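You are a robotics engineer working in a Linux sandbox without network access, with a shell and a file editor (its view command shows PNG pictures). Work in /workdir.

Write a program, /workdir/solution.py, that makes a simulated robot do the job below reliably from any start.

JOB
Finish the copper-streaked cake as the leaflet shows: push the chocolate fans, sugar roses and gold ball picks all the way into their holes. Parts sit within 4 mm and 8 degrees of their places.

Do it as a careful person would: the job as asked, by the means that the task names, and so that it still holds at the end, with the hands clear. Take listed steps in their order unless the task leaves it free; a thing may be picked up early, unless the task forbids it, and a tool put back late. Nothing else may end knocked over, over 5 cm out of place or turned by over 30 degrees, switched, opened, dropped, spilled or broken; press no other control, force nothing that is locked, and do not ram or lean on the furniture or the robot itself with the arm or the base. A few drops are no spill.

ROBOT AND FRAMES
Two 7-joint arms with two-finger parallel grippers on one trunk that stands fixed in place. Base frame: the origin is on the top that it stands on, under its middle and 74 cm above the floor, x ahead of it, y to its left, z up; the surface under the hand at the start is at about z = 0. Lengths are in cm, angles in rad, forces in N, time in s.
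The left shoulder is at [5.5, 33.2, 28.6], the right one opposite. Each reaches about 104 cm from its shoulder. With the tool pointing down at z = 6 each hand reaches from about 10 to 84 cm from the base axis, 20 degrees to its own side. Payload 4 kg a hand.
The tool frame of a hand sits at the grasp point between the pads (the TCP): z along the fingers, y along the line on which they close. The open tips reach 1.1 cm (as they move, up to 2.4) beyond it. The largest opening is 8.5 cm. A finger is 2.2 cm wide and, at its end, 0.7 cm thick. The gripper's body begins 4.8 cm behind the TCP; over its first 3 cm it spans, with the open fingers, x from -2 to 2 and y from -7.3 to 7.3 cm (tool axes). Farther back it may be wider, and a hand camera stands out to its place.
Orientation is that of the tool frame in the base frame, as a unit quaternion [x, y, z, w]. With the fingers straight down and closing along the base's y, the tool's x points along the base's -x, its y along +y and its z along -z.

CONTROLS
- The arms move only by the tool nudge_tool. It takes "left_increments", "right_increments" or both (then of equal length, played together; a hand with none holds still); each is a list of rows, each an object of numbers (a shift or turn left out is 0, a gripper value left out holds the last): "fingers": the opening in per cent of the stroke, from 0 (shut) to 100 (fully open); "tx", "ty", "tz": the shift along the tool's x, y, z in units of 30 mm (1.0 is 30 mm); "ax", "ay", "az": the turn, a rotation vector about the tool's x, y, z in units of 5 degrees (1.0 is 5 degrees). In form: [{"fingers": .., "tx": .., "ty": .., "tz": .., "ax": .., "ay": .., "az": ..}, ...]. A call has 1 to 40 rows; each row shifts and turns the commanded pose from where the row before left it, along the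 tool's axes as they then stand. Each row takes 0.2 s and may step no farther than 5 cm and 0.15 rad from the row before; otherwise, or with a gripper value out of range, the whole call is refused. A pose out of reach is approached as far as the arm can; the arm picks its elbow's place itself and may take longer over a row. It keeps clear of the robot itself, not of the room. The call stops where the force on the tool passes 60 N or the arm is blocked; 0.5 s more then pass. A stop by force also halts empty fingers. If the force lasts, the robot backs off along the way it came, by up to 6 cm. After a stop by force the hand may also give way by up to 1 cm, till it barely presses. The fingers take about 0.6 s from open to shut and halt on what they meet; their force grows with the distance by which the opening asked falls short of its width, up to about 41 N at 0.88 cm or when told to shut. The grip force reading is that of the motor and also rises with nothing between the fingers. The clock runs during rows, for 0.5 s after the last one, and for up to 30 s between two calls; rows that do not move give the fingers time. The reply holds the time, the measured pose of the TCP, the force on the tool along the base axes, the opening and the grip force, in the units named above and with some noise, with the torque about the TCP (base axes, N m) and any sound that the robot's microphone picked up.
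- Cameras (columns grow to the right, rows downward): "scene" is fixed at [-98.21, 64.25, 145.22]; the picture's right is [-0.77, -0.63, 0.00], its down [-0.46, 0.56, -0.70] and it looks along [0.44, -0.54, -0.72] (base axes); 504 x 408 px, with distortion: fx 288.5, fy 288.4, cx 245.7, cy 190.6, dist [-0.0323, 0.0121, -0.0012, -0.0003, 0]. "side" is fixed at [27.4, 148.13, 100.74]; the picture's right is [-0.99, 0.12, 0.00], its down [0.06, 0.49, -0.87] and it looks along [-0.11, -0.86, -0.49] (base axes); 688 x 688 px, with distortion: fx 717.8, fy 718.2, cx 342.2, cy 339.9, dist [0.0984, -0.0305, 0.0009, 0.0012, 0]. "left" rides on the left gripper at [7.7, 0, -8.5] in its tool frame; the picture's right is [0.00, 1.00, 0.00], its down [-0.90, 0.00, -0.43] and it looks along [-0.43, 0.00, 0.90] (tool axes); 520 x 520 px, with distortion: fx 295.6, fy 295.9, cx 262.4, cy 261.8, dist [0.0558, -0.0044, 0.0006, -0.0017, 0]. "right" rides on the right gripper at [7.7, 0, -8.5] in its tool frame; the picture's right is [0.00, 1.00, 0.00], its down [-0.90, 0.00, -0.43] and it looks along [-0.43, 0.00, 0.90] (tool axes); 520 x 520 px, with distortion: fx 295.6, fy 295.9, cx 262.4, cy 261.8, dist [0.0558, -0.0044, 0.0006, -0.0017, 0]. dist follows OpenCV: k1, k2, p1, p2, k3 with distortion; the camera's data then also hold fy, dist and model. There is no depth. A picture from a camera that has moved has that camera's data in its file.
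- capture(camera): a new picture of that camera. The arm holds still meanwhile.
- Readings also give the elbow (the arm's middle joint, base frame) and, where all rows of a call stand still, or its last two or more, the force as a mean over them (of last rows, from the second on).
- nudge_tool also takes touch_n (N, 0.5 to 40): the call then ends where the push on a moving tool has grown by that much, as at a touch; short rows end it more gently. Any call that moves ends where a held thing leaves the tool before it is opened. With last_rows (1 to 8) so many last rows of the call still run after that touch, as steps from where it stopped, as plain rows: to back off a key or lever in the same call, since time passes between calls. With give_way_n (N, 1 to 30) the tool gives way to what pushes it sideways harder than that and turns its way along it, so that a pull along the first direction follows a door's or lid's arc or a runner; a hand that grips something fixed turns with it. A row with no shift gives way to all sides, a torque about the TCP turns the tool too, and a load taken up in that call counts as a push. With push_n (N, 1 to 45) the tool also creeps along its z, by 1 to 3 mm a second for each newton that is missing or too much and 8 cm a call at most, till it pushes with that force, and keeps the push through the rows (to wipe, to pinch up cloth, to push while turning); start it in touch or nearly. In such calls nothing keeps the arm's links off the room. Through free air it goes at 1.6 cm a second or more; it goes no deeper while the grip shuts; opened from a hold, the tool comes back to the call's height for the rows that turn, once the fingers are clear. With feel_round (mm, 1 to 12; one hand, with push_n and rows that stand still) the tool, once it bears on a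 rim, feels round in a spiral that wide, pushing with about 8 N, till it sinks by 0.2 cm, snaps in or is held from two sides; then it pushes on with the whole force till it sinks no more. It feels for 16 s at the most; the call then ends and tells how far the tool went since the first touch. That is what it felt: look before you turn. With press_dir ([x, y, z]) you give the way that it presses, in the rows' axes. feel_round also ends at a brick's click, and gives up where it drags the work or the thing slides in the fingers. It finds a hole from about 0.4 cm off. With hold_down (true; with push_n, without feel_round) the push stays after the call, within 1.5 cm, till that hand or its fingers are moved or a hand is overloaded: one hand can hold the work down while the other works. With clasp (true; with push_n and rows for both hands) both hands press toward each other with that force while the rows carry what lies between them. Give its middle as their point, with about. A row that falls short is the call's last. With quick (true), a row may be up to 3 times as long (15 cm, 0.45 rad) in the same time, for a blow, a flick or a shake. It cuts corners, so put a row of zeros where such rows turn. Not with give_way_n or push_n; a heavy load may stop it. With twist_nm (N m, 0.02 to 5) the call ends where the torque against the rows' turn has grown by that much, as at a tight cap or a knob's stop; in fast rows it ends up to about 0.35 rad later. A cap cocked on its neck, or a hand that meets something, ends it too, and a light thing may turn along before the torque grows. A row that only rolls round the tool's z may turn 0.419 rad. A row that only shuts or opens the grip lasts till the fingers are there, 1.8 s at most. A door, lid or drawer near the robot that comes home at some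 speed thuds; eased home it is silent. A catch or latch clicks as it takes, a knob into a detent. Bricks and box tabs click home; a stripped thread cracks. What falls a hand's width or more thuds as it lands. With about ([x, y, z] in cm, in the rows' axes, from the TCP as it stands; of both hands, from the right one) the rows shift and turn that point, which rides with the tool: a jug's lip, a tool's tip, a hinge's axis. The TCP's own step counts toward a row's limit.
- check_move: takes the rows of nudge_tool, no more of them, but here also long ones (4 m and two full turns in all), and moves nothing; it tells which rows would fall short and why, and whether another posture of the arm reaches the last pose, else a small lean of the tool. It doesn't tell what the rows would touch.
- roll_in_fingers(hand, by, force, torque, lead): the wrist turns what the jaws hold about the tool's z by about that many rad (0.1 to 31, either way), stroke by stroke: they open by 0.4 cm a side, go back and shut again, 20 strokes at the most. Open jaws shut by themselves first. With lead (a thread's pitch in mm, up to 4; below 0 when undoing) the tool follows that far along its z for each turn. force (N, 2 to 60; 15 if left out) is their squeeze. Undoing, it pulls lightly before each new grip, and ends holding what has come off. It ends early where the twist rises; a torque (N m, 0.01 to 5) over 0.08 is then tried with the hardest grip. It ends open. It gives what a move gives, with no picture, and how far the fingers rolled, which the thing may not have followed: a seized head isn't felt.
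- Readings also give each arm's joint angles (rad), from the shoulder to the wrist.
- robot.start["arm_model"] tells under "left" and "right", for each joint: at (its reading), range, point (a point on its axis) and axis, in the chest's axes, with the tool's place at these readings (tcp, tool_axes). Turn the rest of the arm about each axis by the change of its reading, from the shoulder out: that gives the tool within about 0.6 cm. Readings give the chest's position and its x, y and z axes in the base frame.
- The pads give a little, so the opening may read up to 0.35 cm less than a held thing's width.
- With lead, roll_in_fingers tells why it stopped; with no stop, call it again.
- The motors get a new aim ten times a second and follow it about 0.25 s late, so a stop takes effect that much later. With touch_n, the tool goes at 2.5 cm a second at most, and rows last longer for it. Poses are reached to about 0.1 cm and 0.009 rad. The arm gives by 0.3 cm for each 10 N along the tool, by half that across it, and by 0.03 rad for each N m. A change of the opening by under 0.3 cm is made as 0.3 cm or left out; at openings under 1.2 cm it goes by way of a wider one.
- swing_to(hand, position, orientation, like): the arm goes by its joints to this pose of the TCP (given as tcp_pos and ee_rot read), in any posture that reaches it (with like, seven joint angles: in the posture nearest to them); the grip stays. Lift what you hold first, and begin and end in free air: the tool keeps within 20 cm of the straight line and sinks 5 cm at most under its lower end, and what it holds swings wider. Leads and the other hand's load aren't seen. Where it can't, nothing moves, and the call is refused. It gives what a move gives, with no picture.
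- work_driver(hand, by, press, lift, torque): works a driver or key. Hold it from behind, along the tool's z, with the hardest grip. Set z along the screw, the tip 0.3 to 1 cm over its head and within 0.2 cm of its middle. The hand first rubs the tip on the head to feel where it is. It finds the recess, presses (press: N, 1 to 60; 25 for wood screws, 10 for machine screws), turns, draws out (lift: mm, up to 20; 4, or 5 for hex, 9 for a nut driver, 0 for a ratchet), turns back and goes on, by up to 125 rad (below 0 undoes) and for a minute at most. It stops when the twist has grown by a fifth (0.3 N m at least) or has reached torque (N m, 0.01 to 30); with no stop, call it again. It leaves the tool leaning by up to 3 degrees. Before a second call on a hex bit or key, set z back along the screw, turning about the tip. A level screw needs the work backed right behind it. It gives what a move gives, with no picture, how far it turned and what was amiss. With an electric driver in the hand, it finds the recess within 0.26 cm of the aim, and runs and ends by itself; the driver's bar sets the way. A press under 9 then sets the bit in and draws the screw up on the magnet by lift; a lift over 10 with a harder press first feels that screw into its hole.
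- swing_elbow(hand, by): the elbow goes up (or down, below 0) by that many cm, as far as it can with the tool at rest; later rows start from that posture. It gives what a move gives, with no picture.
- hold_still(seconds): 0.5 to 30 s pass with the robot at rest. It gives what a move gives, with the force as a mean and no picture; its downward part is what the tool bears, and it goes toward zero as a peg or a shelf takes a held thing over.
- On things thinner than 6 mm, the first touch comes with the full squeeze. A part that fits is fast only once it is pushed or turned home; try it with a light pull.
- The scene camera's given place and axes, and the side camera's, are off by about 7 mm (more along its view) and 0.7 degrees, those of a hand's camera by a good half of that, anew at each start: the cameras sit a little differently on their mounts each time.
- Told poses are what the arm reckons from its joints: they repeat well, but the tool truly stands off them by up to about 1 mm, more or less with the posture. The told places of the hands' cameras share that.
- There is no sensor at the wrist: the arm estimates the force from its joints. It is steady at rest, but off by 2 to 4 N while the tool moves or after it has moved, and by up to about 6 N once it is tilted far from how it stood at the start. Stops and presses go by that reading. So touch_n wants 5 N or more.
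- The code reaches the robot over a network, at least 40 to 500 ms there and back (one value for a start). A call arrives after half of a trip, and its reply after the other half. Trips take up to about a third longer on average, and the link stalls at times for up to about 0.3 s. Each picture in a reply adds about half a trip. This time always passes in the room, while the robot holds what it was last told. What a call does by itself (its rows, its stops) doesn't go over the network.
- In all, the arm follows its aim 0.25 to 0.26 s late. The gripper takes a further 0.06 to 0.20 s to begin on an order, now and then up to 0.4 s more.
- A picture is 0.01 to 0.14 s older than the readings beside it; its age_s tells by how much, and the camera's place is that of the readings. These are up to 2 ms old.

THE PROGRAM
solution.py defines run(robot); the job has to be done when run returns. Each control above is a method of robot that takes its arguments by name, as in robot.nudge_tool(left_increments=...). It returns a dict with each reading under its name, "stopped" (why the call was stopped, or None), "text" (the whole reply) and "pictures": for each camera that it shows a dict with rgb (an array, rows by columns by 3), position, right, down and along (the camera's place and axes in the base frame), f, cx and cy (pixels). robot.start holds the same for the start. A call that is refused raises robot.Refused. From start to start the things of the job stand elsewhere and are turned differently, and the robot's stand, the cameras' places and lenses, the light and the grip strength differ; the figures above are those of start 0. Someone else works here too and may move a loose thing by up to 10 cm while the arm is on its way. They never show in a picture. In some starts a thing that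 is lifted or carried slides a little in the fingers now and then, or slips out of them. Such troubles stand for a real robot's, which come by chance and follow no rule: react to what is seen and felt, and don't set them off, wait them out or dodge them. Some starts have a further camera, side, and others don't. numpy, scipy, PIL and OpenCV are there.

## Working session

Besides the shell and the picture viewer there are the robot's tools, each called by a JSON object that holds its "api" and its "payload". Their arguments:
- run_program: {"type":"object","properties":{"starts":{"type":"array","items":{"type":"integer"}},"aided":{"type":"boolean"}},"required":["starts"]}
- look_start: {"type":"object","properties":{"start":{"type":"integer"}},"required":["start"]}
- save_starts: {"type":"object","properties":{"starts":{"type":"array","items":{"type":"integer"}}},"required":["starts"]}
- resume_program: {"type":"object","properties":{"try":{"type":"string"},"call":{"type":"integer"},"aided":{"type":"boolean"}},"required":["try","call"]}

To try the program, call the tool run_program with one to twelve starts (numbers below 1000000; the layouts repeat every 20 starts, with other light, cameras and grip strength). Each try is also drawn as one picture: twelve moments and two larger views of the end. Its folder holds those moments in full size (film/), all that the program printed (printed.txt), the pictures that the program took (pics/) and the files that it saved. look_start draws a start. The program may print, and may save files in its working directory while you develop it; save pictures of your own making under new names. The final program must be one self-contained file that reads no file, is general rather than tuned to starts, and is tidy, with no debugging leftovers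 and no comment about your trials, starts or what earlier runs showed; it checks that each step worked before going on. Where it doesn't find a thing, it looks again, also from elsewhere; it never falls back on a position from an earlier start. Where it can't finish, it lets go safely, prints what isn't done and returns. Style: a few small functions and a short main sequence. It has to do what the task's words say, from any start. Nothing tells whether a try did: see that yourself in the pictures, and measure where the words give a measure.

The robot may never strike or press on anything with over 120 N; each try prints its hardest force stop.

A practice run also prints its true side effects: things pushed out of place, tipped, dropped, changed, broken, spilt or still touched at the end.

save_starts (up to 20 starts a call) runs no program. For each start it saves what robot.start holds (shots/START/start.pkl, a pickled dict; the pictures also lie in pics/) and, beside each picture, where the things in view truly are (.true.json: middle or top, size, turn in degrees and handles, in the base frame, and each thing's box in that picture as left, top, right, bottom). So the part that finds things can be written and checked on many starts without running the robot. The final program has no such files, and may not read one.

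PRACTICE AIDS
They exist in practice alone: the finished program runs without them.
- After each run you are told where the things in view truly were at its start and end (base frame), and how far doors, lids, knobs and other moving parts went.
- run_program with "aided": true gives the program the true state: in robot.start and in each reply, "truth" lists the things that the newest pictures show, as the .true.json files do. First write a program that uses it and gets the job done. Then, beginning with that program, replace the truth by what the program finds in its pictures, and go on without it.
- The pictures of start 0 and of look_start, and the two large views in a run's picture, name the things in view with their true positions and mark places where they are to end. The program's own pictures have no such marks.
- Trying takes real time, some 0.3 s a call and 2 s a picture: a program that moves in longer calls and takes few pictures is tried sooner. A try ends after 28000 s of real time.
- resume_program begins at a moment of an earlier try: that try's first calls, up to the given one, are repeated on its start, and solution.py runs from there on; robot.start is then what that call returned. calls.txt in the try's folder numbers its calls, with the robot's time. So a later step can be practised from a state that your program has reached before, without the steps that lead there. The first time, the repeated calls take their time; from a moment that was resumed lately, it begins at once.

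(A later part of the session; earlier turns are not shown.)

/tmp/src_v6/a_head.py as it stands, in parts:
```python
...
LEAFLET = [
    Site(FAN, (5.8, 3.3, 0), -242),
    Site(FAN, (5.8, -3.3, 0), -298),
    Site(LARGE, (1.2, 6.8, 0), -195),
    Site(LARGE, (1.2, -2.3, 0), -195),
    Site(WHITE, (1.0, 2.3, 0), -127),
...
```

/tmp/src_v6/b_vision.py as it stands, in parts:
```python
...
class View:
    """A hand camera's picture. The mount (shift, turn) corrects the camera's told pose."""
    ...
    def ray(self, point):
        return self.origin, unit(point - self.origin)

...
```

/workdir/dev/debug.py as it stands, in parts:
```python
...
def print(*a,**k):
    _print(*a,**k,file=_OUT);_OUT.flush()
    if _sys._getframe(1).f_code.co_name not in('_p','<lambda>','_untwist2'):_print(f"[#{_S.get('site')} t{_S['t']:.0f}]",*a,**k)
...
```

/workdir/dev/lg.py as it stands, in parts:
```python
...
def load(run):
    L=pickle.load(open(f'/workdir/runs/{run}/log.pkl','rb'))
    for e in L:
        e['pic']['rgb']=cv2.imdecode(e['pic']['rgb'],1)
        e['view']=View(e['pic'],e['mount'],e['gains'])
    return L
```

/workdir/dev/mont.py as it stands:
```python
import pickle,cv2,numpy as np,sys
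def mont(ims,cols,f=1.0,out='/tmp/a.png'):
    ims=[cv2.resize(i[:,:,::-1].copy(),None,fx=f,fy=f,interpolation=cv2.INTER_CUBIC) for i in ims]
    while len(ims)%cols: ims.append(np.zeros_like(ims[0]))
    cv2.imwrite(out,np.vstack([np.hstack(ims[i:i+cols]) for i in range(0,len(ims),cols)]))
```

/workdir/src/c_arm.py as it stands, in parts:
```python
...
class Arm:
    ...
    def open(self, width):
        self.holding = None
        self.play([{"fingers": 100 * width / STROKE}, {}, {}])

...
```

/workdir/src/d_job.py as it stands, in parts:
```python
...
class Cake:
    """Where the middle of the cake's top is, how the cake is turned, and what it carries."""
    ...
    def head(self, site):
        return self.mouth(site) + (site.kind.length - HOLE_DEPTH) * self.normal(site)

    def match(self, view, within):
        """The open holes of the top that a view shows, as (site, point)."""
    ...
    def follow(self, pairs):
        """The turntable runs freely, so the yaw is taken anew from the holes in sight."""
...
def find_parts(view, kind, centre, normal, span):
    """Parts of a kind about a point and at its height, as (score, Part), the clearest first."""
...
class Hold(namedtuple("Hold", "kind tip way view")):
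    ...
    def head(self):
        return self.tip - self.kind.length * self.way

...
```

View /workdir/runs/038_start503/film.png

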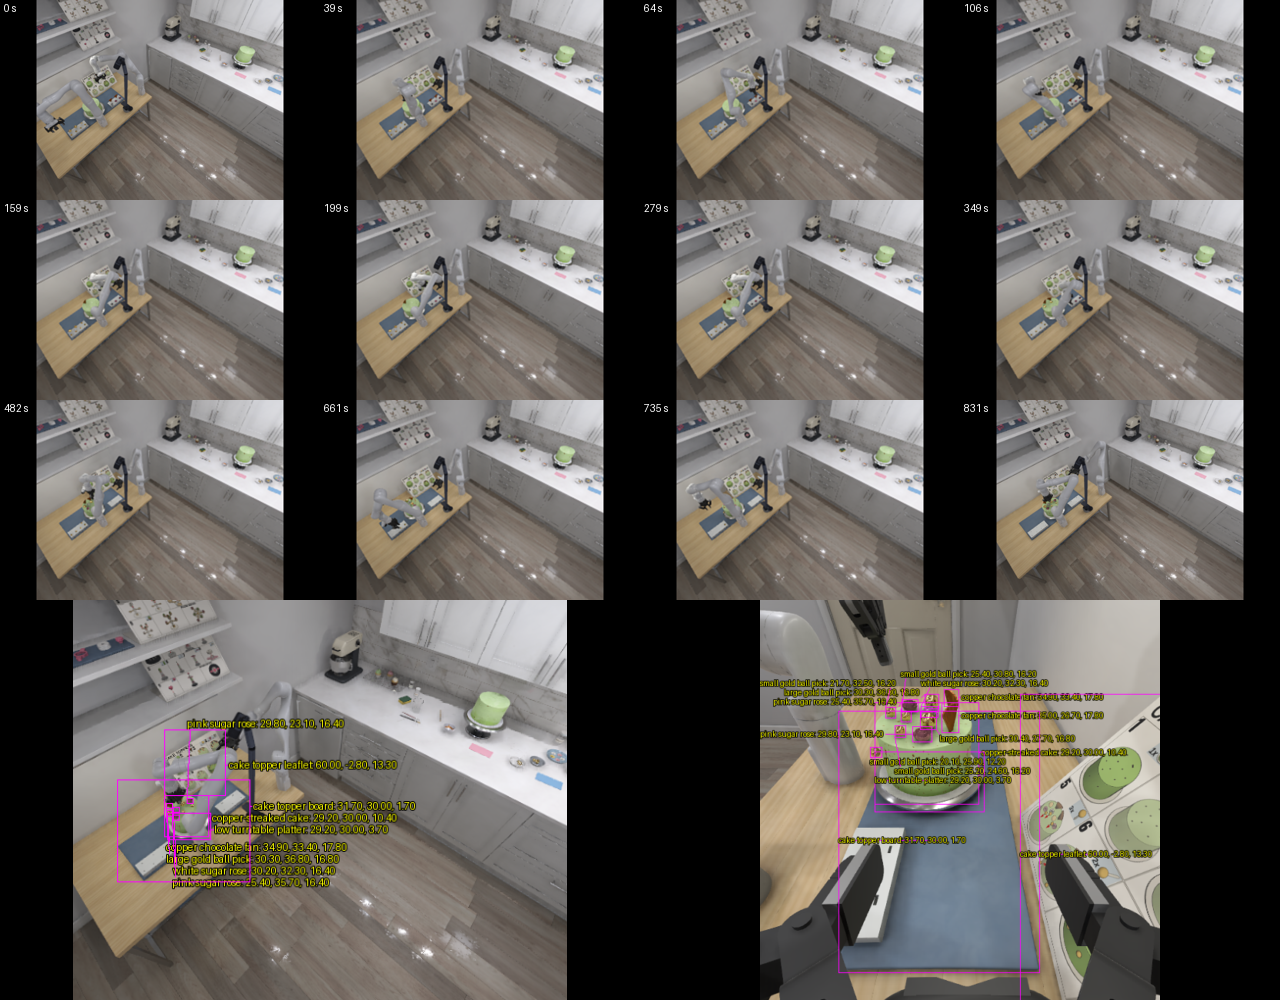

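{"api": "run_program", "payload": {"starts": [510,511,512,513,514,515,516,517,518,519]}}

```text
start 510: the program ran to its end; ended at 684 s after 535 calls; force stops 0; side effects: none; picture: runs/039_start510/film.png
truly, at the start (base frame, cm): copper-streaked cake middle [29.2, 30.0, 10.4], turned -90.0 degrees; copper chocolate fan middle [24.1, 7.0, 5.3], turned -90.0 degrees; copper chocolate fan middle [24.1, -2.0, 5.3], turned -90.0 degrees; large gold ball pick middle [23.9, 65.1, 4.3], turned -90.0 degrees; large gold ball pick middle [24.0, 58.1, 4.3], turned -90.0 degrees; white sugar rose middle [18.4, 9.5, 3.9], turned -90.0 degrees; pink sugar rose middle [18.6, 2.6, 3.9], turned -90.0 degrees; pink sugar rose middle [18.6, -4.4, 3.9], turned -90.0 degrees; small gold ball pick middle [23.9, 51.0, 3.7], turned -90.0 degrees; small gold ball pick middle [18.5, 49.1, 3.7], turned -90.0 degrees; small gold ball pick middle [18.5, 54.9, 3.7], turned -90.0 degrees; small gold ball pick middle [18.5, 60.7, 3.7], turned -90.0 degrees; small gold ball pick middle [18.5, 66.5, 3.7], turned -90.0 degrees; cake topper leaflet middle [60.6, -1.4, 13.3], turned -88.0 degrees; low turntable platter middle [29.2, 30.0, 3.7], turned to -0.0 degrees (shut 0.0, open 360.0); cake topper board middle [31.7, 30.0, 1.7], turned -90.0 degrees
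truly, at the end (base frame, cm): copper-streaked cake middle [29.2, 30.0, 10.4], turned -89.0 degrees; copper chocolate fan middle [35.1, 26.8, 17.8], turned -117.0 degrees; copper chocolate fan middle [34.9, 33.4, 17.8], turned -60.0 degrees; large gold ball pick middle [30.3, 36.8, 16.8], turned -88.0 degrees; large gold ball pick middle [30.5, 27.7, 16.8], turned -89.0 degrees; white sugar rose middle [30.2, 32.3, 16.4], turned -87.0 degrees; pink sugar rose middle [30.1, 23.1, 16.4], turned -82.0 degrees; pink sugar rose middle [25.3, 35.7, 16.4], turned -79.0 degrees; small gold ball pick middle [21.8, 32.4, 16.2], turned -87.0 degrees; small gold ball pick middle [20.3, 25.7, 12.2], turned -64.0 degrees; small gold ball pick middle [20.0, 33.5, 9.8], turned -111.0 degrees; small gold ball pick middle [25.4, 24.5, 16.2], turned -87.0 degrees; small gold ball pick middle [25.4, 30.7, 16.2], turned -87.0 degrees; low turntable platter middle [29.2, 30.0, 3.7], turned to 1.5 degrees (shut 0.0, open 360.0); cake topper board middle [31.7, 30.0, 1.7], turned -90.0 degrees; cake topper leaflet middle [60.6, -1.4, 13.3], turned -88.0 degrees
truly, parts that move: low turntable platter turns from 0 (shut) to 360 (open) degrees: -0 at the start, -78.5 to 1.5 on the way, 1.5 at the end
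pink rose: the part has slid in the fingers; trying again

start 511: the program ran to its end; ended at 669 s after 532 calls; force stops 0; side effects: none; picture: runs/039_start511/film.png
truly, at the start (base frame, cm): copper-streaked cake middle [29.2, 30.0, 10.4], turned -90.0 degrees; copper chocolate fan middle [24.1, 7.0, 5.3], turned -90.0 degrees; copper chocolate fan middle [24.1, -2.0, 5.3], turned -90.0 degrees; large gold ball pick middle [23.9, 65.1, 4.3], turned -90.0 degrees; large gold ball pick middle [24.0, 58.1, 4.3], turned -90.0 degrees; white sugar rose middle [18.4, 9.5, 3.9], turned -90.0 degrees; pink sugar rose middle [18.6, 2.6, 3.9], turned -90.0 degrees; pink sugar rose middle [18.6, -4.4, 3.9], turned -90.0 degrees; small gold ball pick middle [23.9, 51.0, 3.7], turned -90.0 degrees; small gold ball pick middle [18.5, 49.1, 3.7], turned -90.0 degrees; small gold ball pick middle [18.5, 54.9, 3.7], turned -90.0 degrees; small gold ball pick middle [18.5, 60.7, 3.7], turned -90.0 degrees; small gold ball pick middle [18.5, 66.5, 3.7], turned -90.0 degrees; cake topper leaflet middle [59.8, -3.8, 13.3], turned -90.0 degrees; low turntable platter middle [29.2, 30.0, 3.7], turned to -0.0 degrees (shut 0.0, open 360.0); cake topper board middle [31.7, 30.0, 1.7], turned -90.0 degrees
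truly, at the end (base frame, cm): copper-streaked cake middle [29.2, 30.0, 10.4], turned -90.0 degrees; copper chocolate fan middle [35.0, 26.7, 17.8], turned -118.0 degrees; copper chocolate fan middle [35.0, 33.3, 17.8], turned -62.0 degrees; large gold ball pick middle [30.4, 36.9, 16.8], turned -90.0 degrees; large gold ball pick middle [30.4, 27.8, 16.8], turned -92.0 degrees; white sugar rose middle [30.2, 32.3, 16.4], turned -85.0 degrees; pink sugar rose middle [29.9, 23.1, 16.4], turned -90.0 degrees; pink sugar rose middle [25.4, 35.8, 16.4], turned -86.0 degrees; small gold ball pick middle [21.8, 32.6, 16.2], turned -91.0 degrees; small gold ball pick middle [20.2, 26.0, 12.2], turned -64.0 degrees; small gold ball pick middle [20.0, 33.7, 9.8], turned -110.0 degrees; small gold ball pick middle [25.2, 24.6, 16.2], turned -89.0 degrees; small gold ball pick middle [25.4, 30.8, 16.2], turned -92.0 degrees; low turntable platter middle [29.2, 30.0, 3.7], turned to 0.2 degrees (shut 0.0, open 360.0); cake topper board middle [31.7, 30.0, 1.7], turned -90.0 degrees; cake topper leaflet middle [59.8, -3.8, 13.3], turned -90.0 degrees
truly, parts that move: low turntable platter turns from 0 (shut) to 360 (open) degrees: -0 at the start, -77.9 to 3.3 on the way, 0.2 at the end
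small ball pick: the part has slid in the fingers; trying again

start 512: the program ran to its end; ended at 792 s after 603 calls; force stops 0; side effects: none; picture: runs/039_start512/film.png
truly, at the start (base frame, cm): copper-streaked cake middle [29.2, 30.0, 10.4], turned -90.0 degrees; copper chocolate fan middle [24.1, 7.0, 5.3], turned -90.0 degrees; copper chocolate fan middle [24.1, -2.0, 5.3], turned -90.0 degrees; large gold ball pick middle [23.9, 65.1, 4.3], turned -90.0 degrees; large gold ball pick middle [24.0, 58.1, 4.3], turned -90.0 degrees; white sugar rose middle [18.4, 9.5, 3.9], turned -90.0 degrees; pink sugar rose middle [18.6, 2.6, 3.9], turned -90.0 degrees; pink sugar rose middle [18.6, -4.4, 3.9], turned -90.0 degrees; small gold ball pick middle [23.9, 51.0, 3.7], turned -90.0 degrees; small gold ball pick middle [18.5, 49.1, 3.7], turned -90.0 degrees; small gold ball pick middle [18.5, 54.9, 3.7], turned -90.0 degrees; small gold ball pick middle [18.5, 60.7, 3.7], turned -90.0 degrees; small gold ball pick middle [18.5, 66.5, 3.7], turned -90.0 degrees; cake topper leaflet middle [60.5, -5.5, 13.3], turned -92.0 degrees; low turntable platter middle [29.2, 30.0, 3.7], turned to -0.0 degrees (shut 0.0, open 360.0); cake topper board middle [31.7, 30.0, 1.7], turned -90.0 degrees
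truly, at the end (base frame, cm): copper-streaked cake middle [29.3, 30.1, 10.4], turned -89.0 degrees; copper chocolate fan middle [35.1, 26.9, 17.8], turned -117.0 degrees; copper chocolate fan middle [35.0, 33.5, 17.8], turned -61.0 degrees; large gold ball pick middle [30.5, 36.9, 16.8], turned -92.0 degrees; large gold ball pick middle [30.6, 27.8, 16.8], turned -93.0 degrees; white sugar rose middle [30.3, 32.4, 16.4], turned -95.0 degrees; pink sugar rose middle [30.0, 23.2, 16.4], turned -94.0 degrees; pink sugar rose middle [25.5, 35.9, 16.4], turned -86.0 degrees; small gold ball pick middle [21.9, 32.6, 16.2], turned -94.0 degrees; small gold ball pick middle [20.2, 25.9, 12.2], turned -63.0 degrees; small gold ball pick middle [20.0, 33.7, 9.8], turned -109.0 degrees; small gold ball pick middle [25.4, 24.6, 16.2], turned -93.0 degrees; small gold ball pick middle [25.5, 30.9, 16.2], turned -96.0 degrees; low turntable platter middle [29.2, 30.0, 3.7], turned to 0.9 degrees (shut 0.0, open 360.0); cake topper board middle [31.7, 30.0, 1.7], turned -90.0 degrees; cake topper leaflet middle [60.5, -5.5, 13.3], turned -92.0 degrees
truly, parts that move: low turntable platter turns from 0 (shut) to 360 (open) degrees: -0 at the start, -76.9 to 6 on the way, 0.9 at the end
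Not done: part 7 of the leaflet, a pink rose

start 513: the program ran to its end; ended at 658 s after 529 calls; force stops 0; side effects: none; picture: runs/039_start513/film.png
truly, at the start (base frame, cm): copper-streaked cake middle [29.2, 30.0, 10.4], turned -90.0 degrees; copper chocolate fan middle [24.1, 7.0, 5.3], turned -90.0 degrees; copper chocolate fan middle [24.1, -2.0, 5.3], turned -90.0 degrees; large gold ball pick middle [23.9, 65.1, 4.3], turned -90.0 degrees; large gold ball pick middle [24.0, 58.1, 4.3], turned -90.0 degrees; white sugar rose middle [18.4, 9.5, 3.9], turned -90.0 degrees; pink sugar rose middle [18.6, 2.6, 3.9], turned -90.0 degrees; pink sugar rose middle [18.6, -4.4, 3.9], turned -90.0 degrees; small gold ball pick middle [23.9, 51.0, 3.7], turned -90.0 degrees; small gold ball pick middle [18.5, 49.1, 3.7], turned -90.0 degrees; small gold ball pick middle [18.5, 54.9, 3.7], turned -90.0 degrees; small gold ball pick middle [18.5, 60.7, 3.7], turned -90.0 degrees; small gold ball pick middle [18.5, 66.5, 3.7], turned -90.0 degrees; cake topper leaflet middle [60.8, -1.6, 13.3], turned -90.0 degrees; low turntable platter middle [29.2, 30.0, 3.7], turned to -0.0 degrees (shut 0.0, open 360.0); cake topper board middle [31.7, 30.0, 1.7], turned -90.0 degrees
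truly, at the end (base frame, cm): copper-streaked cake middle [29.2, 30.0, 10.4], turned -90.0 degrees; copper chocolate fan middle [35.0, 26.7, 17.8], turned -118.0 degrees; copper chocolate fan middle [35.0, 33.3, 17.8], turned -62.0 degrees; large gold ball pick middle [30.5, 36.8, 16.8], turned -89.0 degrees; large gold ball pick middle [30.5, 27.7, 16.8], turned -87.0 degrees; white sugar rose middle [30.2, 32.2, 16.4], turned -92.0 degrees; pink sugar rose middle [29.9, 23.0, 16.4], turned -91.0 degrees; pink sugar rose middle [25.4, 35.8, 16.4], turned -85.0 degrees; small gold ball pick middle [21.8, 32.6, 16.2], turned -91.0 degrees; small gold ball pick middle [20.2, 25.9, 12.2], turned -65.0 degrees; small gold ball pick middle [20.0, 33.7, 9.8], turned -110.0 degrees; small gold ball pick middle [25.2, 24.5, 16.2], turned -91.0 degrees; small gold ball pick middle [25.4, 30.7, 16.2], turned -86.0 degrees; low turntable platter middle [29.2, 30.0, 3.7], turned to 0.1 degrees (shut 0.0, open 360.0); cake topper board middle [31.7, 30.0, 1.7], turned -90.0 degrees; cake topper leaflet middle [60.8, -1.6, 13.3], turned -90.0 degrees
truly, parts that move: low turntable platter turns from 0 (shut) to 360 (open) degrees: -0 at the start, -77.3 to 2.1 on the way, 0.1 at the end

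start 514: the program ran to its end; ended at 775 s after 541 calls; force stops 0; side effects: none; picture: runs/039_start514/film.png
truly, at the start (base frame, cm): copper-streaked cake middle [29.2, 30.0, 10.4], turned -90.0 degrees; copper chocolate fan middle [24.1, 7.0, 5.3], turned -90.0 degrees; copper chocolate fan middle [24.1, -2.0, 5.3], turned -90.0 degrees; large gold ball pick middle [23.9, 65.1, 4.3], turned -90.0 degrees; large gold ball pick middle [24.0, 58.1, 4.3], turned -90.0 degrees; white sugar rose middle [18.4, 9.5, 3.9], turned -90.0 degrees; pink sugar rose middle [18.6, 2.6, 3.9], turned -90.0 degrees; pink sugar rose middle [18.6, -4.4, 3.9], turned -90.0 degrees; small gold ball pick middle [23.9, 51.0, 3.7], turned -90.0 degrees; small gold ball pick middle [18.5, 49.1, 3.7], turned -90.0 degrees; small gold ball pick middle [18.5, 54.9, 3.7], turned -90.0 degrees; small gold ball pick middle [18.5, 60.7, 3.7], turned -90.0 degrees; small gold ball pick middle [18.5, 66.5, 3.7], turned -90.0 degrees; cake topper leaflet middle [60.1, -6.6, 13.3], turned -88.0 degrees; low turntable platter middle [29.2, 30.0, 3.7], turned to -0.0 degrees (shut 0.0, open 360.0); cake topper board middle [31.7, 30.0, 1.7], turned -90.0 degrees
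truly, at the end (base frame, cm): copper-streaked cake middle [29.2, 30.0, 10.4], turned -91.0 degrees; copper chocolate fan middle [34.9, 26.6, 17.8], turned -119.0 degrees; copper chocolate fan middle [35.0, 33.2, 17.8], turned -63.0 degrees; large gold ball pick middle [30.5, 36.8, 16.8], turned -91.0 degrees; large gold ball pick middle [30.4, 27.7, 16.8], turned -91.0 degrees; white sugar rose middle [30.2, 32.3, 16.4], turned -85.0 degrees; pink sugar rose middle [29.7, 23.0, 16.4], turned -86.0 degrees; pink sugar rose middle [25.5, 35.9, 16.4], turned -91.0 degrees; small gold ball pick middle [21.8, 32.7, 16.2], turned -92.0 degrees; small gold ball pick middle [20.0, 26.1, 12.2], turned -65.0 degrees; small gold ball pick middle [20.1, 33.9, 9.8], turned -113.0 degrees; small gold ball pick middle [25.1, 24.6, 16.2], turned -92.0 degrees; small gold ball pick middle [25.4, 30.9, 16.2], turned -89.0 degrees; low turntable platter middle [29.2, 30.0, 3.7], turned to -1.0 degrees (shut 0.0, open 360.0); cake topper board middle [31.7, 30.0, 1.7], turned -90.0 degrees; cake topper leaflet middle [60.1, -6.6, 13.3], turned -88.0 degrees
truly, parts that move: low turntable platter turns from 0 (shut) to 360 (open) degrees: -0 at the start, -77.1 to 1.1 on the way, -1 at the end
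small ball pick: the part has slid in the fingers; trying again
small ball pick: the part has slid in the fingers; trying again

start 515: the program ran to its end; ended at 696 s after 550 calls; force stops 0; side effects: none; picture: runs/039_start515/film.png
truly, at the start (base frame, cm): copper-streaked cake middle [29.2, 30.0, 10.4], turned -90.0 degrees; copper chocolate fan middle [24.1, 7.0, 5.3], turned -90.0 degrees; copper chocolate fan middle [24.1, -2.0, 5.3], turned -90.0 degrees; large gold ball pick middle [23.9, 65.1, 4.3], turned -90.0 degrees; large gold ball pick middle [24.0, 58.1, 4.3], turned -90.0 degrees; white sugar rose middle [18.4, 9.5, 3.9], turned -90.0 degrees; pink sugar rose middle [18.6, 2.6, 3.9], turned -90.0 degrees; pink sugar rose middle [18.6, -4.4, 3.9], turned -90.0 degrees; small gold ball pick middle [23.9, 51.0, 3.7], turned -90.0 degrees; small gold ball pick middle [18.5, 49.1, 3.7], turned -90.0 degrees; small gold ball pick middle [18.5, 54.9, 3.7], turned -90.0 degrees; small gold ball pick middle [18.5, 60.7, 3.7], turned -90.0 degrees; small gold ball pick middle [18.5, 66.5, 3.7], turned -90.0 degrees; cake topper leaflet middle [60.6, -5.1, 13.3], turned -91.0 degrees; low turntable platter middle [29.2, 30.0, 3.7], turned to -0.0 degrees (shut 0.0, open 360.0); cake topper board middle [31.7, 30.0, 1.7], turned -90.0 degrees
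truly, at the end (base frame, cm): copper-streaked cake middle [29.2, 30.0, 10.4], turned -89.0 degrees; copper chocolate fan middle [35.1, 26.8, 17.8], turned -117.0 degrees; copper chocolate fan middle [35.0, 33.4, 17.8], turned -61.0 degrees; large gold ball pick middle [30.3, 36.8, 16.8], turned -90.0 degrees; large gold ball pick middle [30.5, 27.7, 16.8], turned -89.0 degrees; white sugar rose middle [30.2, 32.3, 16.4], turned -88.0 degrees; pink sugar rose middle [30.0, 23.1, 16.4], turned -87.0 degrees; pink sugar rose middle [25.3, 35.7, 16.4], turned -80.0 degrees; small gold ball pick middle [21.8, 32.4, 16.2], turned -90.0 degrees; small gold ball pick middle [20.3, 25.7, 12.2], turned -64.0 degrees; small gold ball pick middle [25.4, 24.5, 16.2], turned -89.0 degrees; small gold ball pick middle [25.5, 30.7, 16.2], turned -89.0 degrees; low turntable platter middle [29.2, 30.0, 3.7], turned to 1.3 degrees (shut 0.0, open 360.0); cake topper board middle [31.7, 30.0, 1.7], turned -90.0 degrees; cake topper leaflet middle [60.6, -5.1, 13.3], turned -91.0 degrees
truly, parts that move: low turntable platter turns from 0 (shut) to 360 (open) degrees: -0 at the start, -78.6 to 1.4 on the way, 1.3 at the end
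chocolate fan: the part has slid in the fingers; trying again
chocolate fan: the part has slid in the fingers; trying again
small ball pick: the part has slid in the fingers; trying again

start 516: the program ran to its end; ended at 726 s after 541 calls; force stops 0; side effects: none; picture: runs/039_start516/film.png
truly, at the start (base frame, cm): copper-streaked cake middle [29.2, 30.0, 10.4], turned -90.0 degrees; copper chocolate fan middle [24.1, 7.0, 5.3], turned -90.0 degrees; copper chocolate fan middle [24.1, -2.0, 5.3], turned -90.0 degrees; large gold ball pick middle [23.9, 65.1, 4.3], turned -90.0 degrees; large gold ball pick middle [24.0, 58.1, 4.3], turned -90.0 degrees; white sugar rose middle [18.4, 9.5, 3.9], turned -90.0 degrees; pink sugar rose middle [18.6, 2.6, 3.9], turned -90.0 degrees; pink sugar rose middle [18.6, -4.4, 3.9], turned -90.0 degrees; small gold ball pick middle [23.9, 51.0, 3.7], turned -90.0 degrees; small gold ball pick middle [18.5, 49.1, 3.7], turned -90.0 degrees; small gold ball pick middle [18.5, 54.9, 3.7], turned -90.0 degrees; small gold ball pick middle [18.5, 60.7, 3.7], turned -90.0 degrees; small gold ball pick middle [18.5, 66.5, 3.7], turned -90.0 degrees; cake topper leaflet middle [61.2, -4.7, 13.3], turned -90.0 degrees; low turntable platter middle [29.2, 30.0, 3.7], turned to -0.0 degrees (shut 0.0, open 360.0); cake topper board middle [31.7, 30.0, 1.7], turned -90.0 degrees
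truly, at the end (base frame, cm): copper-streaked cake middle [29.2, 30.0, 10.4], turned -89.0 degrees; copper chocolate fan middle [35.0, 26.8, 17.8], turned -117.0 degrees; copper chocolate fan middle [35.0, 33.4, 17.8], turned -61.0 degrees; large gold ball pick middle [30.3, 36.8, 16.8], turned -89.0 degrees; large gold ball pick middle [30.5, 27.7, 16.8], turned -87.0 degrees; white sugar rose middle [30.2, 32.3, 16.4], turned -88.0 degrees; pink sugar rose middle [29.9, 23.1, 16.4], turned -86.0 degrees; pink sugar rose middle [25.3, 35.7, 16.4], turned -86.0 degrees; small gold ball pick middle [21.8, 32.5, 16.2], turned -86.0 degrees; small gold ball pick middle [20.1, 25.8, 12.2], turned -64.0 degrees; small gold ball pick middle [20.0, 33.6, 9.8], turned -111.0 degrees; small gold ball pick middle [25.3, 24.5, 16.2], turned -86.0 degrees; small gold ball pick middle [25.4, 30.7, 16.2], turned -85.0 degrees; low turntable platter middle [29.2, 30.0, 3.7], turned to 0.8 degrees (shut 0.0, open 360.0); cake topper board middle [31.7, 30.0, 1.7], turned -90.0 degrees; cake topper leaflet middle [61.2, -4.7, 13.3], turned -90.0 degrees
truly, parts that move: low turntable platter turns from 0 (shut) to 360 (open) degrees: -0 at the start, -77.3 to 0.8 on the way, 0.8 at the end
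small ball pick: the part has slid in the fingers; trying again

start 517: the program ran to its end; ended at 946 s after 566 calls; force stops 0; side effects: none; picture: runs/039_start517/film.png
truly, at the start (base frame, cm): copper-streaked cake middle [29.2, 30.0, 10.4], turned -90.0 degrees; copper chocolate fan middle [24.1, 7.0, 5.3], turned -90.0 degrees; copper chocolate fan middle [24.1, -2.0, 5.3], turned -90.0 degrees; large gold ball pick middle [23.9, 65.1, 4.3], turned -90.0 degrees; large gold ball pick middle [24.0, 58.1, 4.3], turned -90.0 degrees; white sugar rose middle [18.4, 9.5, 3.9], turned -90.0 degrees; pink sugar rose middle [18.6, 2.6, 3.9], turned -90.0 degrees; pink sugar rose middle [18.6, -4.4, 3.9], turned -90.0 degrees; small gold ball pick middle [23.9, 51.0, 3.7], turned -90.0 degrees; small gold ball pick middle [18.5, 49.1, 3.7], turned -90.0 degrees; small gold ball pick middle [18.5, 54.9, 3.7], turned -90.0 degrees; small gold ball pick middle [18.5, 60.7, 3.7], turned -90.0 degrees; small gold ball pick middle [18.5, 66.5, 3.7], turned -90.0 degrees; cake topper leaflet middle [60.1, -6.4, 13.3], turned -91.0 degrees; low turntable platter middle [29.2, 30.0, 3.7], turned to -0.0 degrees (shut 0.0, open 360.0); cake topper board middle [31.7, 30.0, 1.7], turned -90.0 degrees
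truly, at the end (base frame, cm): copper-streaked cake middle [29.3, 30.0, 10.4], turned -90.0 degrees; copper chocolate fan middle [35.1, 26.7, 17.8], turned -118.0 degrees; copper chocolate fan middle [35.0, 33.3, 17.8], turned -61.0 degrees; large gold ball pick middle [30.5, 36.8, 16.8], turned -90.0 degrees; large gold ball pick middle [30.5, 27.8, 16.8], turned -90.0 degrees; white sugar rose middle [30.3, 32.3, 16.4], turned -87.0 degrees; pink sugar rose middle [29.9, 23.1, 16.4], turned -83.0 degrees; pink sugar rose middle [25.4, 35.8, 16.4], turned -82.0 degrees; small gold ball pick middle [21.9, 32.5, 16.2], turned -90.0 degrees; small gold ball pick middle [20.2, 25.9, 12.2], turned -63.0 degrees; small gold ball pick middle [20.1, 33.7, 9.8], turned -112.0 degrees; small gold ball pick middle [25.3, 24.5, 16.2], turned -88.0 degrees; small gold ball pick middle [25.5, 30.8, 16.2], turned -88.0 degrees; low turntable platter middle [29.2, 30.0, 3.7], turned to 0.4 degrees (shut 0.0, open 360.0); cake topper board middle [31.7, 30.0, 1.7], turned -90.0 degrees; cake topper leaflet middle [60.1, -6.4, 13.3], turned -91.0 degrees
truly, parts that move: low turntable platter turns from 0 (shut) to 360 (open) degrees: -0 at the start, -79.1 to 0.4 on the way, 0.4 at the end
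chocolate fan: the part has slid in the fingers; trying again
chocolate fan: the part has slid in the fingers; trying again
small ball pick: the part has slid in the fingers; trying again
small ball pick: the part has slid in the fingers; trying again
small ball pick: the part has slid in the fingers; trying again

start 518: the program ran to its end; ended at 721 s after 559 calls; force stops 0; side effects: none; picture: runs/039_start518/film.png
truly, at the start (base frame, cm): copper-streaked cake middle [29.2, 30.0, 10.4], turned -90.0 degrees; copper chocolate fan middle [24.1, 7.0, 5.3], turned -90.0 degrees; copper chocolate fan middle [24.1, -2.0, 5.3], turned -90.0 degrees; large gold ball pick middle [23.9, 65.1, 4.3], turned -90.0 degrees; large gold ball pick middle [24.0, 58.1, 4.3], turned -90.0 degrees; white sugar rose middle [18.4, 9.5, 3.9], turned -90.0 degrees; pink sugar rose middle [18.6, 2.6, 3.9], turned -90.0 degrees; pink sugar rose middle [18.6, -4.4, 3.9], turned -90.0 degrees; small gold ball pick middle [23.9, 51.0, 3.7], turned -90.0 degrees; small gold ball pick middle [18.5, 49.1, 3.7], turned -90.0 degrees; small gold ball pick middle [18.5, 54.9, 3.7], turned -90.0 degrees; small gold ball pick middle [18.5, 60.7, 3.7], turned -90.0 degrees; small gold ball pick middle [18.5, 66.5, 3.7], turned -90.0 degrees; cake topper leaflet middle [59.4, -3.6, 13.3], turned -90.0 degrees; low turntable platter middle [29.2, 30.0, 3.7], turned to -0.0 degrees (shut 0.0, open 360.0); low turntable middle [29.2, 30.0, 2.1], turned -90.0 degrees
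truly, at the end (base frame, cm): copper-streaked cake middle [29.2, 30.0, 10.4], turned -90.0 degrees; copper chocolate fan middle [35.0, 26.7, 17.8], turned -118.0 degrees; copper chocolate fan middle [34.9, 33.3, 17.8], turned -61.0 degrees; large gold ball pick middle [30.3, 36.8, 16.8], turned -88.0 degrees; large gold ball pick middle [30.4, 27.7, 16.8], turned -87.0 degrees; white sugar rose middle [30.1, 32.3, 16.4], turned -83.0 degrees; pink sugar rose middle [29.8, 23.1, 16.4], turned -82.0 degrees; pink sugar rose middle [25.3, 35.8, 16.4], turned -86.0 degrees; small gold ball pick middle [21.8, 32.6, 16.2], turned -87.0 degrees; small gold ball pick middle [20.1, 25.9, 12.2], turned -64.0 degrees; small gold ball pick middle [19.9, 33.7, 9.8], turned -109.0 degrees; small gold ball pick middle [25.2, 24.6, 16.2], turned -87.0 degrees; small gold ball pick middle [25.3, 30.8, 16.2], turned -86.0 degrees; low turntable platter middle [29.2, 30.0, 3.7], turned to 0.3 degrees (shut 0.0, open 360.0); low turntable middle [29.2, 30.0, 2.1], turned -90.0 degrees; cake topper board middle [31.7, 30.0, 1.7], turned -90.0 degrees
truly, parts that move: low turntable platter turns from 0 (shut) to 360 (open) degrees: -0 at the start, -76.7 to 0.8 on the way, 0.3 at the end
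large ball pick: the part has slid in the fingers; trying again
white rose: the part has slid in the fingers; trying again
white rose: the part has slid in the fingers; trying again
small ball pick: the part has slid in the fingers; trying again

start 519: the program ran to its end; ended at 771 s after 543 calls; force stops 0; side effects: none; picture: runs/039_start519/film.png
truly, at the start (base frame, cm): copper-streaked cake middle [29.2, 30.0, 10.4], turned -90.0 degrees; copper chocolate fan middle [24.1, 7.0, 5.3], turned -90.0 degrees; copper chocolate fan middle [24.1, -2.0, 5.3], turned -90.0 degrees; large gold ball pick middle [23.9, 65.1, 4.3], turned -90.0 degrees; large gold ball pick middle [24.0, 58.1, 4.3], turned -90.0 degrees; white sugar rose middle [18.4, 9.5, 3.9], turned -90.0 degrees; pink sugar rose middle [18.6, 2.6, 3.9], turned -90.0 degrees; pink sugar rose middle [18.6, -4.4, 3.9], turned -90.0 degrees; small gold ball pick middle [23.9, 51.0, 3.7], turned -90.0 degrees; small gold ball pick middle [18.5, 49.1, 3.7], turned -90.0 degrees; small gold ball pick middle [18.5, 54.9, 3.7], turned -90.0 degrees; small gold ball pick middle [18.5, 60.7, 3.7], turned -90.0 degrees; small gold ball pick middle [18.5, 66.5, 3.7], turned -90.0 degrees; cake topper leaflet middle [60.9, -4.3, 13.3], turned -89.0 degrees; low turntable platter middle [29.2, 30.0, 3.7], turned to -0.0 degrees (shut 0.0, open 360.0); cake topper board middle [31.7, 30.0, 1.7], turned -90.0 degrees
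truly, at the end (base frame, cm): copper-streaked cake middle [29.1, 30.0, 10.4], turned -90.0 degrees; copper chocolate fan middle [34.9, 26.7, 17.8], turned -118.0 degrees; copper chocolate fan middle [34.9, 33.3, 17.8], turned -62.0 degrees; large gold ball pick middle [30.3, 36.8, 16.8], turned -90.0 degrees; large gold ball pick middle [30.4, 27.7, 16.8], turned -90.0 degrees; white sugar rose middle [30.1, 32.3, 16.4], turned -90.0 degrees; pink sugar rose middle [29.8, 23.1, 16.4], turned -89.0 degrees; pink sugar rose middle [25.3, 35.8, 16.4], turned -82.0 degrees; small gold ball pick middle [21.7, 32.5, 16.2], turned -93.0 degrees; small gold ball pick middle [20.1, 25.9, 12.2], turned -64.0 degrees; small gold ball pick middle [20.0, 33.7, 9.8], turned -111.0 degrees; small gold ball pick middle [25.1, 24.5, 16.2], turned -90.0 degrees; small gold ball pick middle [25.3, 30.7, 16.2], turned -90.0 degrees; low turntable platter middle [29.2, 30.0, 3.7], turned to 0.1 degrees (shut 0.0, open 360.0); cake topper board middle [31.7, 30.0, 1.7], turned -90.0 degrees; cake topper leaflet middle [60.9, -4.3, 13.3], turned -89.0 degrees
truly, parts that move: low turntable platter turns from 0 (shut) to 360 (open) degrees: -0 at the start, -77.5 to 1.7 on the way, 0.1 at the end
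pink rose: the part has slid in the fingers; trying again
small ball pick: the part has slid in the fingers; trying again
```

```bash
cd /workdir && ls runs/039_start512/ | head; ls runs/039_start512/pics | wc -l; ls runs/039_start512/pics/*.png | sed 's/.*\///' | tr '\n' ' ' | cut -c1-2200; echo; ls runs/039_start515/pics/*.png | tail -12; cat dev/lg.py
```

```text
calls.txt
film
film.png
pics
printed.txt
solution.py
328
000_left.png 000_right.png 000_scene.png 000_side.png 007_left.png 010_left.png 013_left.png 015_left.png 022_right.png 023_right.png 025_left.png 029_left.png 031_left.png 034_left.png 036_left.png 039_left.png 041_left.png 044_left.png 046_left.png 050_left.png 059_right.png 061_left.png 062_right.png 065_left.png 066_left.png 069_left.png 074_left.png 076_left.png 083_left.png 087_left.png 092_left.png 101_right.png 103_left.png 104_right.png 107_left.png 108_left.png 111_left.png 115_left.png 118_left.png 124_left.png 128_left.png 132_left.png 141_right.png 143_left.png 144_right.png 146_left.png 147_left.png 151_left.png 155_left.png 157_left.png 164_left.png 167_left.png 171_left.png 179_right.png 182_left.png 183_right.png 185_left.png 186_left.png 189_left.png 193_left.png 195_left.png 202_left.png 205_left.png 210_left.png 212_left.png 219_right.png 222_left.png 223_right.png 225_left.png 226_left.png 229_left.png 233_left.png 235_left.png 242_left.png 245_left.png 249_left.png 257_right.png 259_left.png 260_right.png 263_left.png 264_left.png 267_left.png 271_left.png 273_left.png 278_left.png 281_left.png 286_left.png 293_right.png 296_left.png 297_right.png 299_left.png 300_left.png 303_left.png 307_left.png 309_left.png 315_left.png 319_left.png 335_left.png 352_left.png 369_left.png 386_left.png 405_left.png 413_right.png 415_left.png 416_right.png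 418_left.png 419_left.png 423_left.png 427_left.png 429_left.png 435_left.png 438_left.png 442_left.png 450_right.png 452_left.png 453_right.png 455_left.png 456_left.png 459_left.png 463_left.png 465_left.png 471_left.png 475_left.png 479_left.png 486_right.png 488_left.png 489_right.png 491_left.png 492_left.png 496_left.png 500_left.png 502_left.png 508_left.png 511_left.png 514_left.png 522_left.png 525_left.png 532_right.png 534_left.png 535_right.png 542_left.png 544_left.png 545_left.png 548_left.png 552_left.png 554_left.png 560_left.png 563_left.png 580_left.png 585_left.png 593_right.png 595_left.png 596_right.png 602_left.png 604_left.png 605_left.png 608_left.png 612_left.png 614_left.png 620_left.png 623_left.png 640_left.png 644_left.png 652_left.png 

runs/039_start515/pics/541_right.png
runs/039_start515/pics/547_left.png
runs/039_start515/pics/549_left.png
runs/039_start515/pics/550_left.png
runs/039_start515/pics/554_left.png
runs/039_start515/pics/558_left.png
runs/039_start515/pics/560_left.png
runs/039_start515/pics/566_left.png
runs/039_start515/pics/569_left.png
runs/039_start515/pics/585_left.png
runs/039_start515/pics/589_left.png
runs/039_start515/pics/597_left.png
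import pickle,cv2,numpy as np,sys
sys.path.insert(0,'/workdir/dev')
from mont import mont
for f in ('a_head','b_vision','c_arm','d_job'): exec(open(f'/workdir/src/{f}.py').read())
np.set_printoptions(precision=2,suppress=True,linewidth=170)
def load(run):
    L=pickle.load(open(f'/workdir/runs/{run}/log.pkl','rb'))
    for e in L:
        e['pic']['rgb']=cv2.imdecode(e['pic']['rgb'],1)
        e['view']=View(e['pic'],e['mount'],e['gains'])
    return L
```

```bash
cd /workdir && python - <<'EOF'
exec(open('/workdir/dev/lg.py').read())
from PIL import Image
ims=[np.array(Image.open(f'runs/039_start512/pics/{n}_left.png').convert('RGB')) for n in (319,335,386)]
ims+=[np.array(Image.open(f'runs/039_start515/pics/{n}_left.png').convert('RGB')) for n in (566,585,597)]
mont(ims,3,0.8)
EOF
```

```text
(no output)
```

View /tmp/a.png

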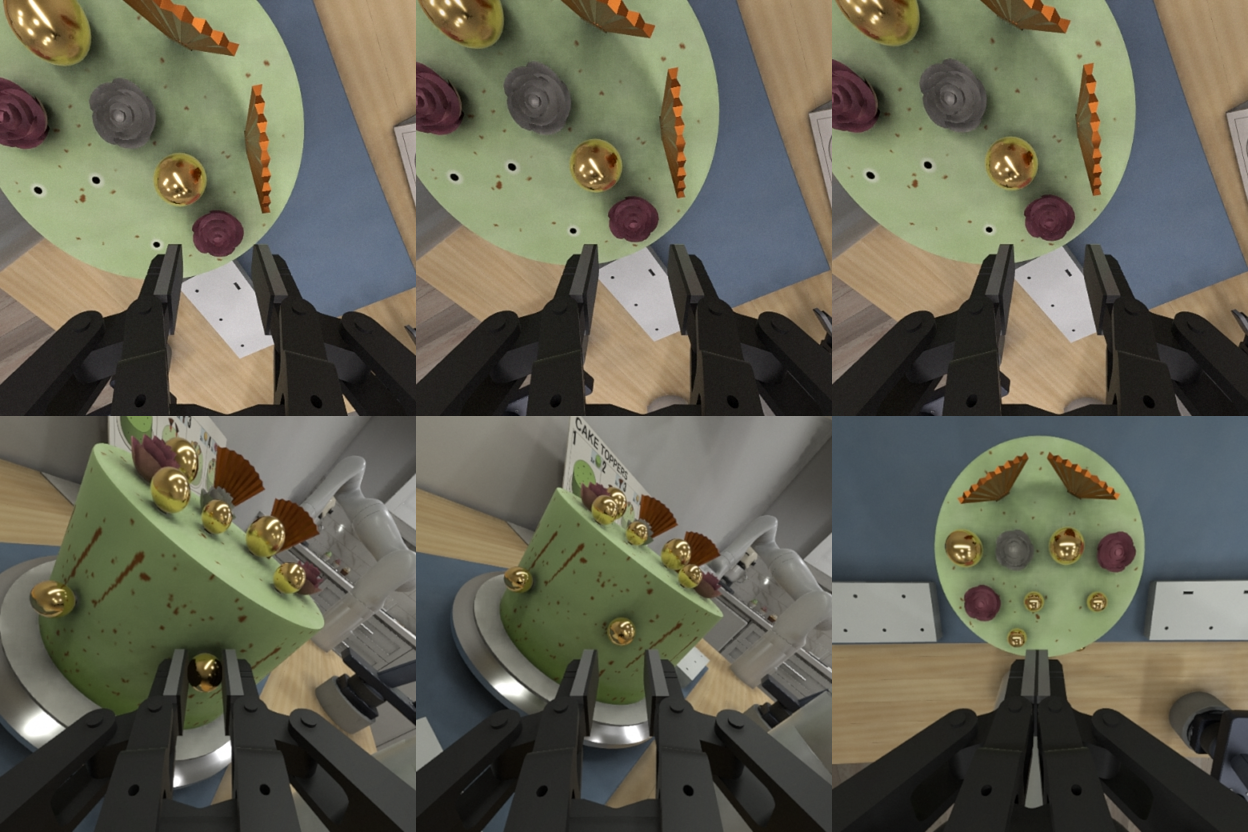

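```bash
cd /workdir && python - <<'EOF'
exec(open('/workdir/dev/lg.py').read())
import glob,collections
D=collections.defaultdict(list)
for r in sorted(glob.glob('runs/026_*')+glob.glob('runs/037_*')+glob.glob('runs/024_*')):
    L=pickle.load(open(r+'/log.pkl','rb'))
    for e in L:
        if e['fn']!='see_home' or e['site']>9: continue
        e['pic']['rgb']=cv2.imdecode(e['pic']['rgb'],1);v=View(e['pic'],e['mount'],e['gains'])
        c=Cake(e['cake'][0]);c.yaw=e['cake'][1];s=LEAFLET[e['site']];c.filled=LEAFLET[:e['site']+1]
        out=[]
        for k in range(2):
            o,si=v.ray(c.head(s));f=find_parts(v,s.kind,c.head(s),-si,1.9)
            if not f: out+=[np.nan]*3;continue
            d=f[0][1].point-c.head(s);d-=si*(d@si);up=Z-si*si[2];n=np.linalg.norm(up)
            out+=[d@up/n**2,d@np.cross(si,up/n),np.linalg.norm(d)]
            y=c.yaw;p=c.match(v,1.0);c.follow(p)
            if k==0: extra=[len(p),c.yaw-y,n]
        D[e['site']].append(out+extra)
for k,a in sorted(D.items()):
    a=np.array(a);print(k,LEAFLET[k].kind.name[:10].ljust(10),len(a),'mean',np.nanmean(a,0),'\n       max|.|',np.nanmax(abs(a),0),'sd',np.nanstd(a,0)[[0,1,3,4]])
EOF
```

```text
0 chocolate  26 mean [ 0.05  0.01  0.11  0.08  0.01  0.11  8.   -0.16  0.51] 
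       max|.| [0.28 0.27 0.28 0.41 0.27 0.29 8.   1.31 0.56] sd [0.11 0.12 0.12 0.12]
1 chocolate  25 mean [-0.02  0.02  0.17  0.01  0.02  0.17  7.64 -0.14  0.52] 
       max|.| [0.31 0.35 0.35 0.38 0.35 0.35 8.   1.4  0.58] sd [0.15 0.18 0.15 0.18]
2 large ball 26 mean [-0.05  0.04  0.13 -0.03  0.04  0.11  4.65 -0.11  0.48] 
       max|.| [0.6  0.16 0.29 0.49 0.16 0.25 6.   0.86 0.52] sd [0.22 0.08 0.17 0.08]
3 large ball 26 mean [-0.08  0.04  0.13 -0.09  0.04  0.13  3.96 -0.17  0.46] 
       max|.| [0.32 0.27 0.3  0.33 0.23 0.28 4.   2.72 0.51] sd [0.16 0.11 0.16 0.11]
4 white rose 26 mean [-0.42 -0.05  0.26 -0.42 -0.06  0.25  3.    0.05  0.52] 
       max|.| [0.59 0.35 0.44 0.62 0.27 0.39 3.   4.31 0.55] sd [0.09 0.15 0.09 0.11]
5 pink rose  26 mean [-0.59  0.03  0.3  -0.6   0.03  0.3   2.62  0.06  0.49] 
       max|.| [0.79 0.24 0.43 0.86 0.14 0.43 3.   1.63 0.52] sd [0.11 0.08 0.15 0.06]
6 pink rose  26 mean [-0.61 -0.06  0.3  -0.64 -0.08  0.31  2.92 -0.19  0.47] 
       max|.| [0.9  0.2  0.45 0.89 0.17 0.43 3.   1.67 0.51] sd [0.14 0.06 0.18 0.05]
7 small ball 26 mean [ 0.   -0.02  0.1  -0.03 -0.01  0.08  1.    0.25  0.47] 
       max|.| [0.32 0.24 0.24 0.25 0.25 0.25 1.   2.01 0.5 ] sd [0.15 0.08 0.11 0.08]
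8 small ball 26 mean [-0.05  0.01  0.09 -0.06  0.01  0.09  1.   -0.05  0.48] 
       max|.| [0.42 0.19 0.2  0.32 0.1  0.17 1.   1.96 0.52] sd [0.15 0.07 0.19 0.05]
9 small ball 26 mean [ 0.04 -0.02  0.09  0.04 -0.02  0.09  0.    0.    0.5 ] 
       max|.| [0.58 0.25 0.28 0.58 0.25 0.28 0.   0.   0.53] sd [0.15 0.08 0.15 0.08]
```

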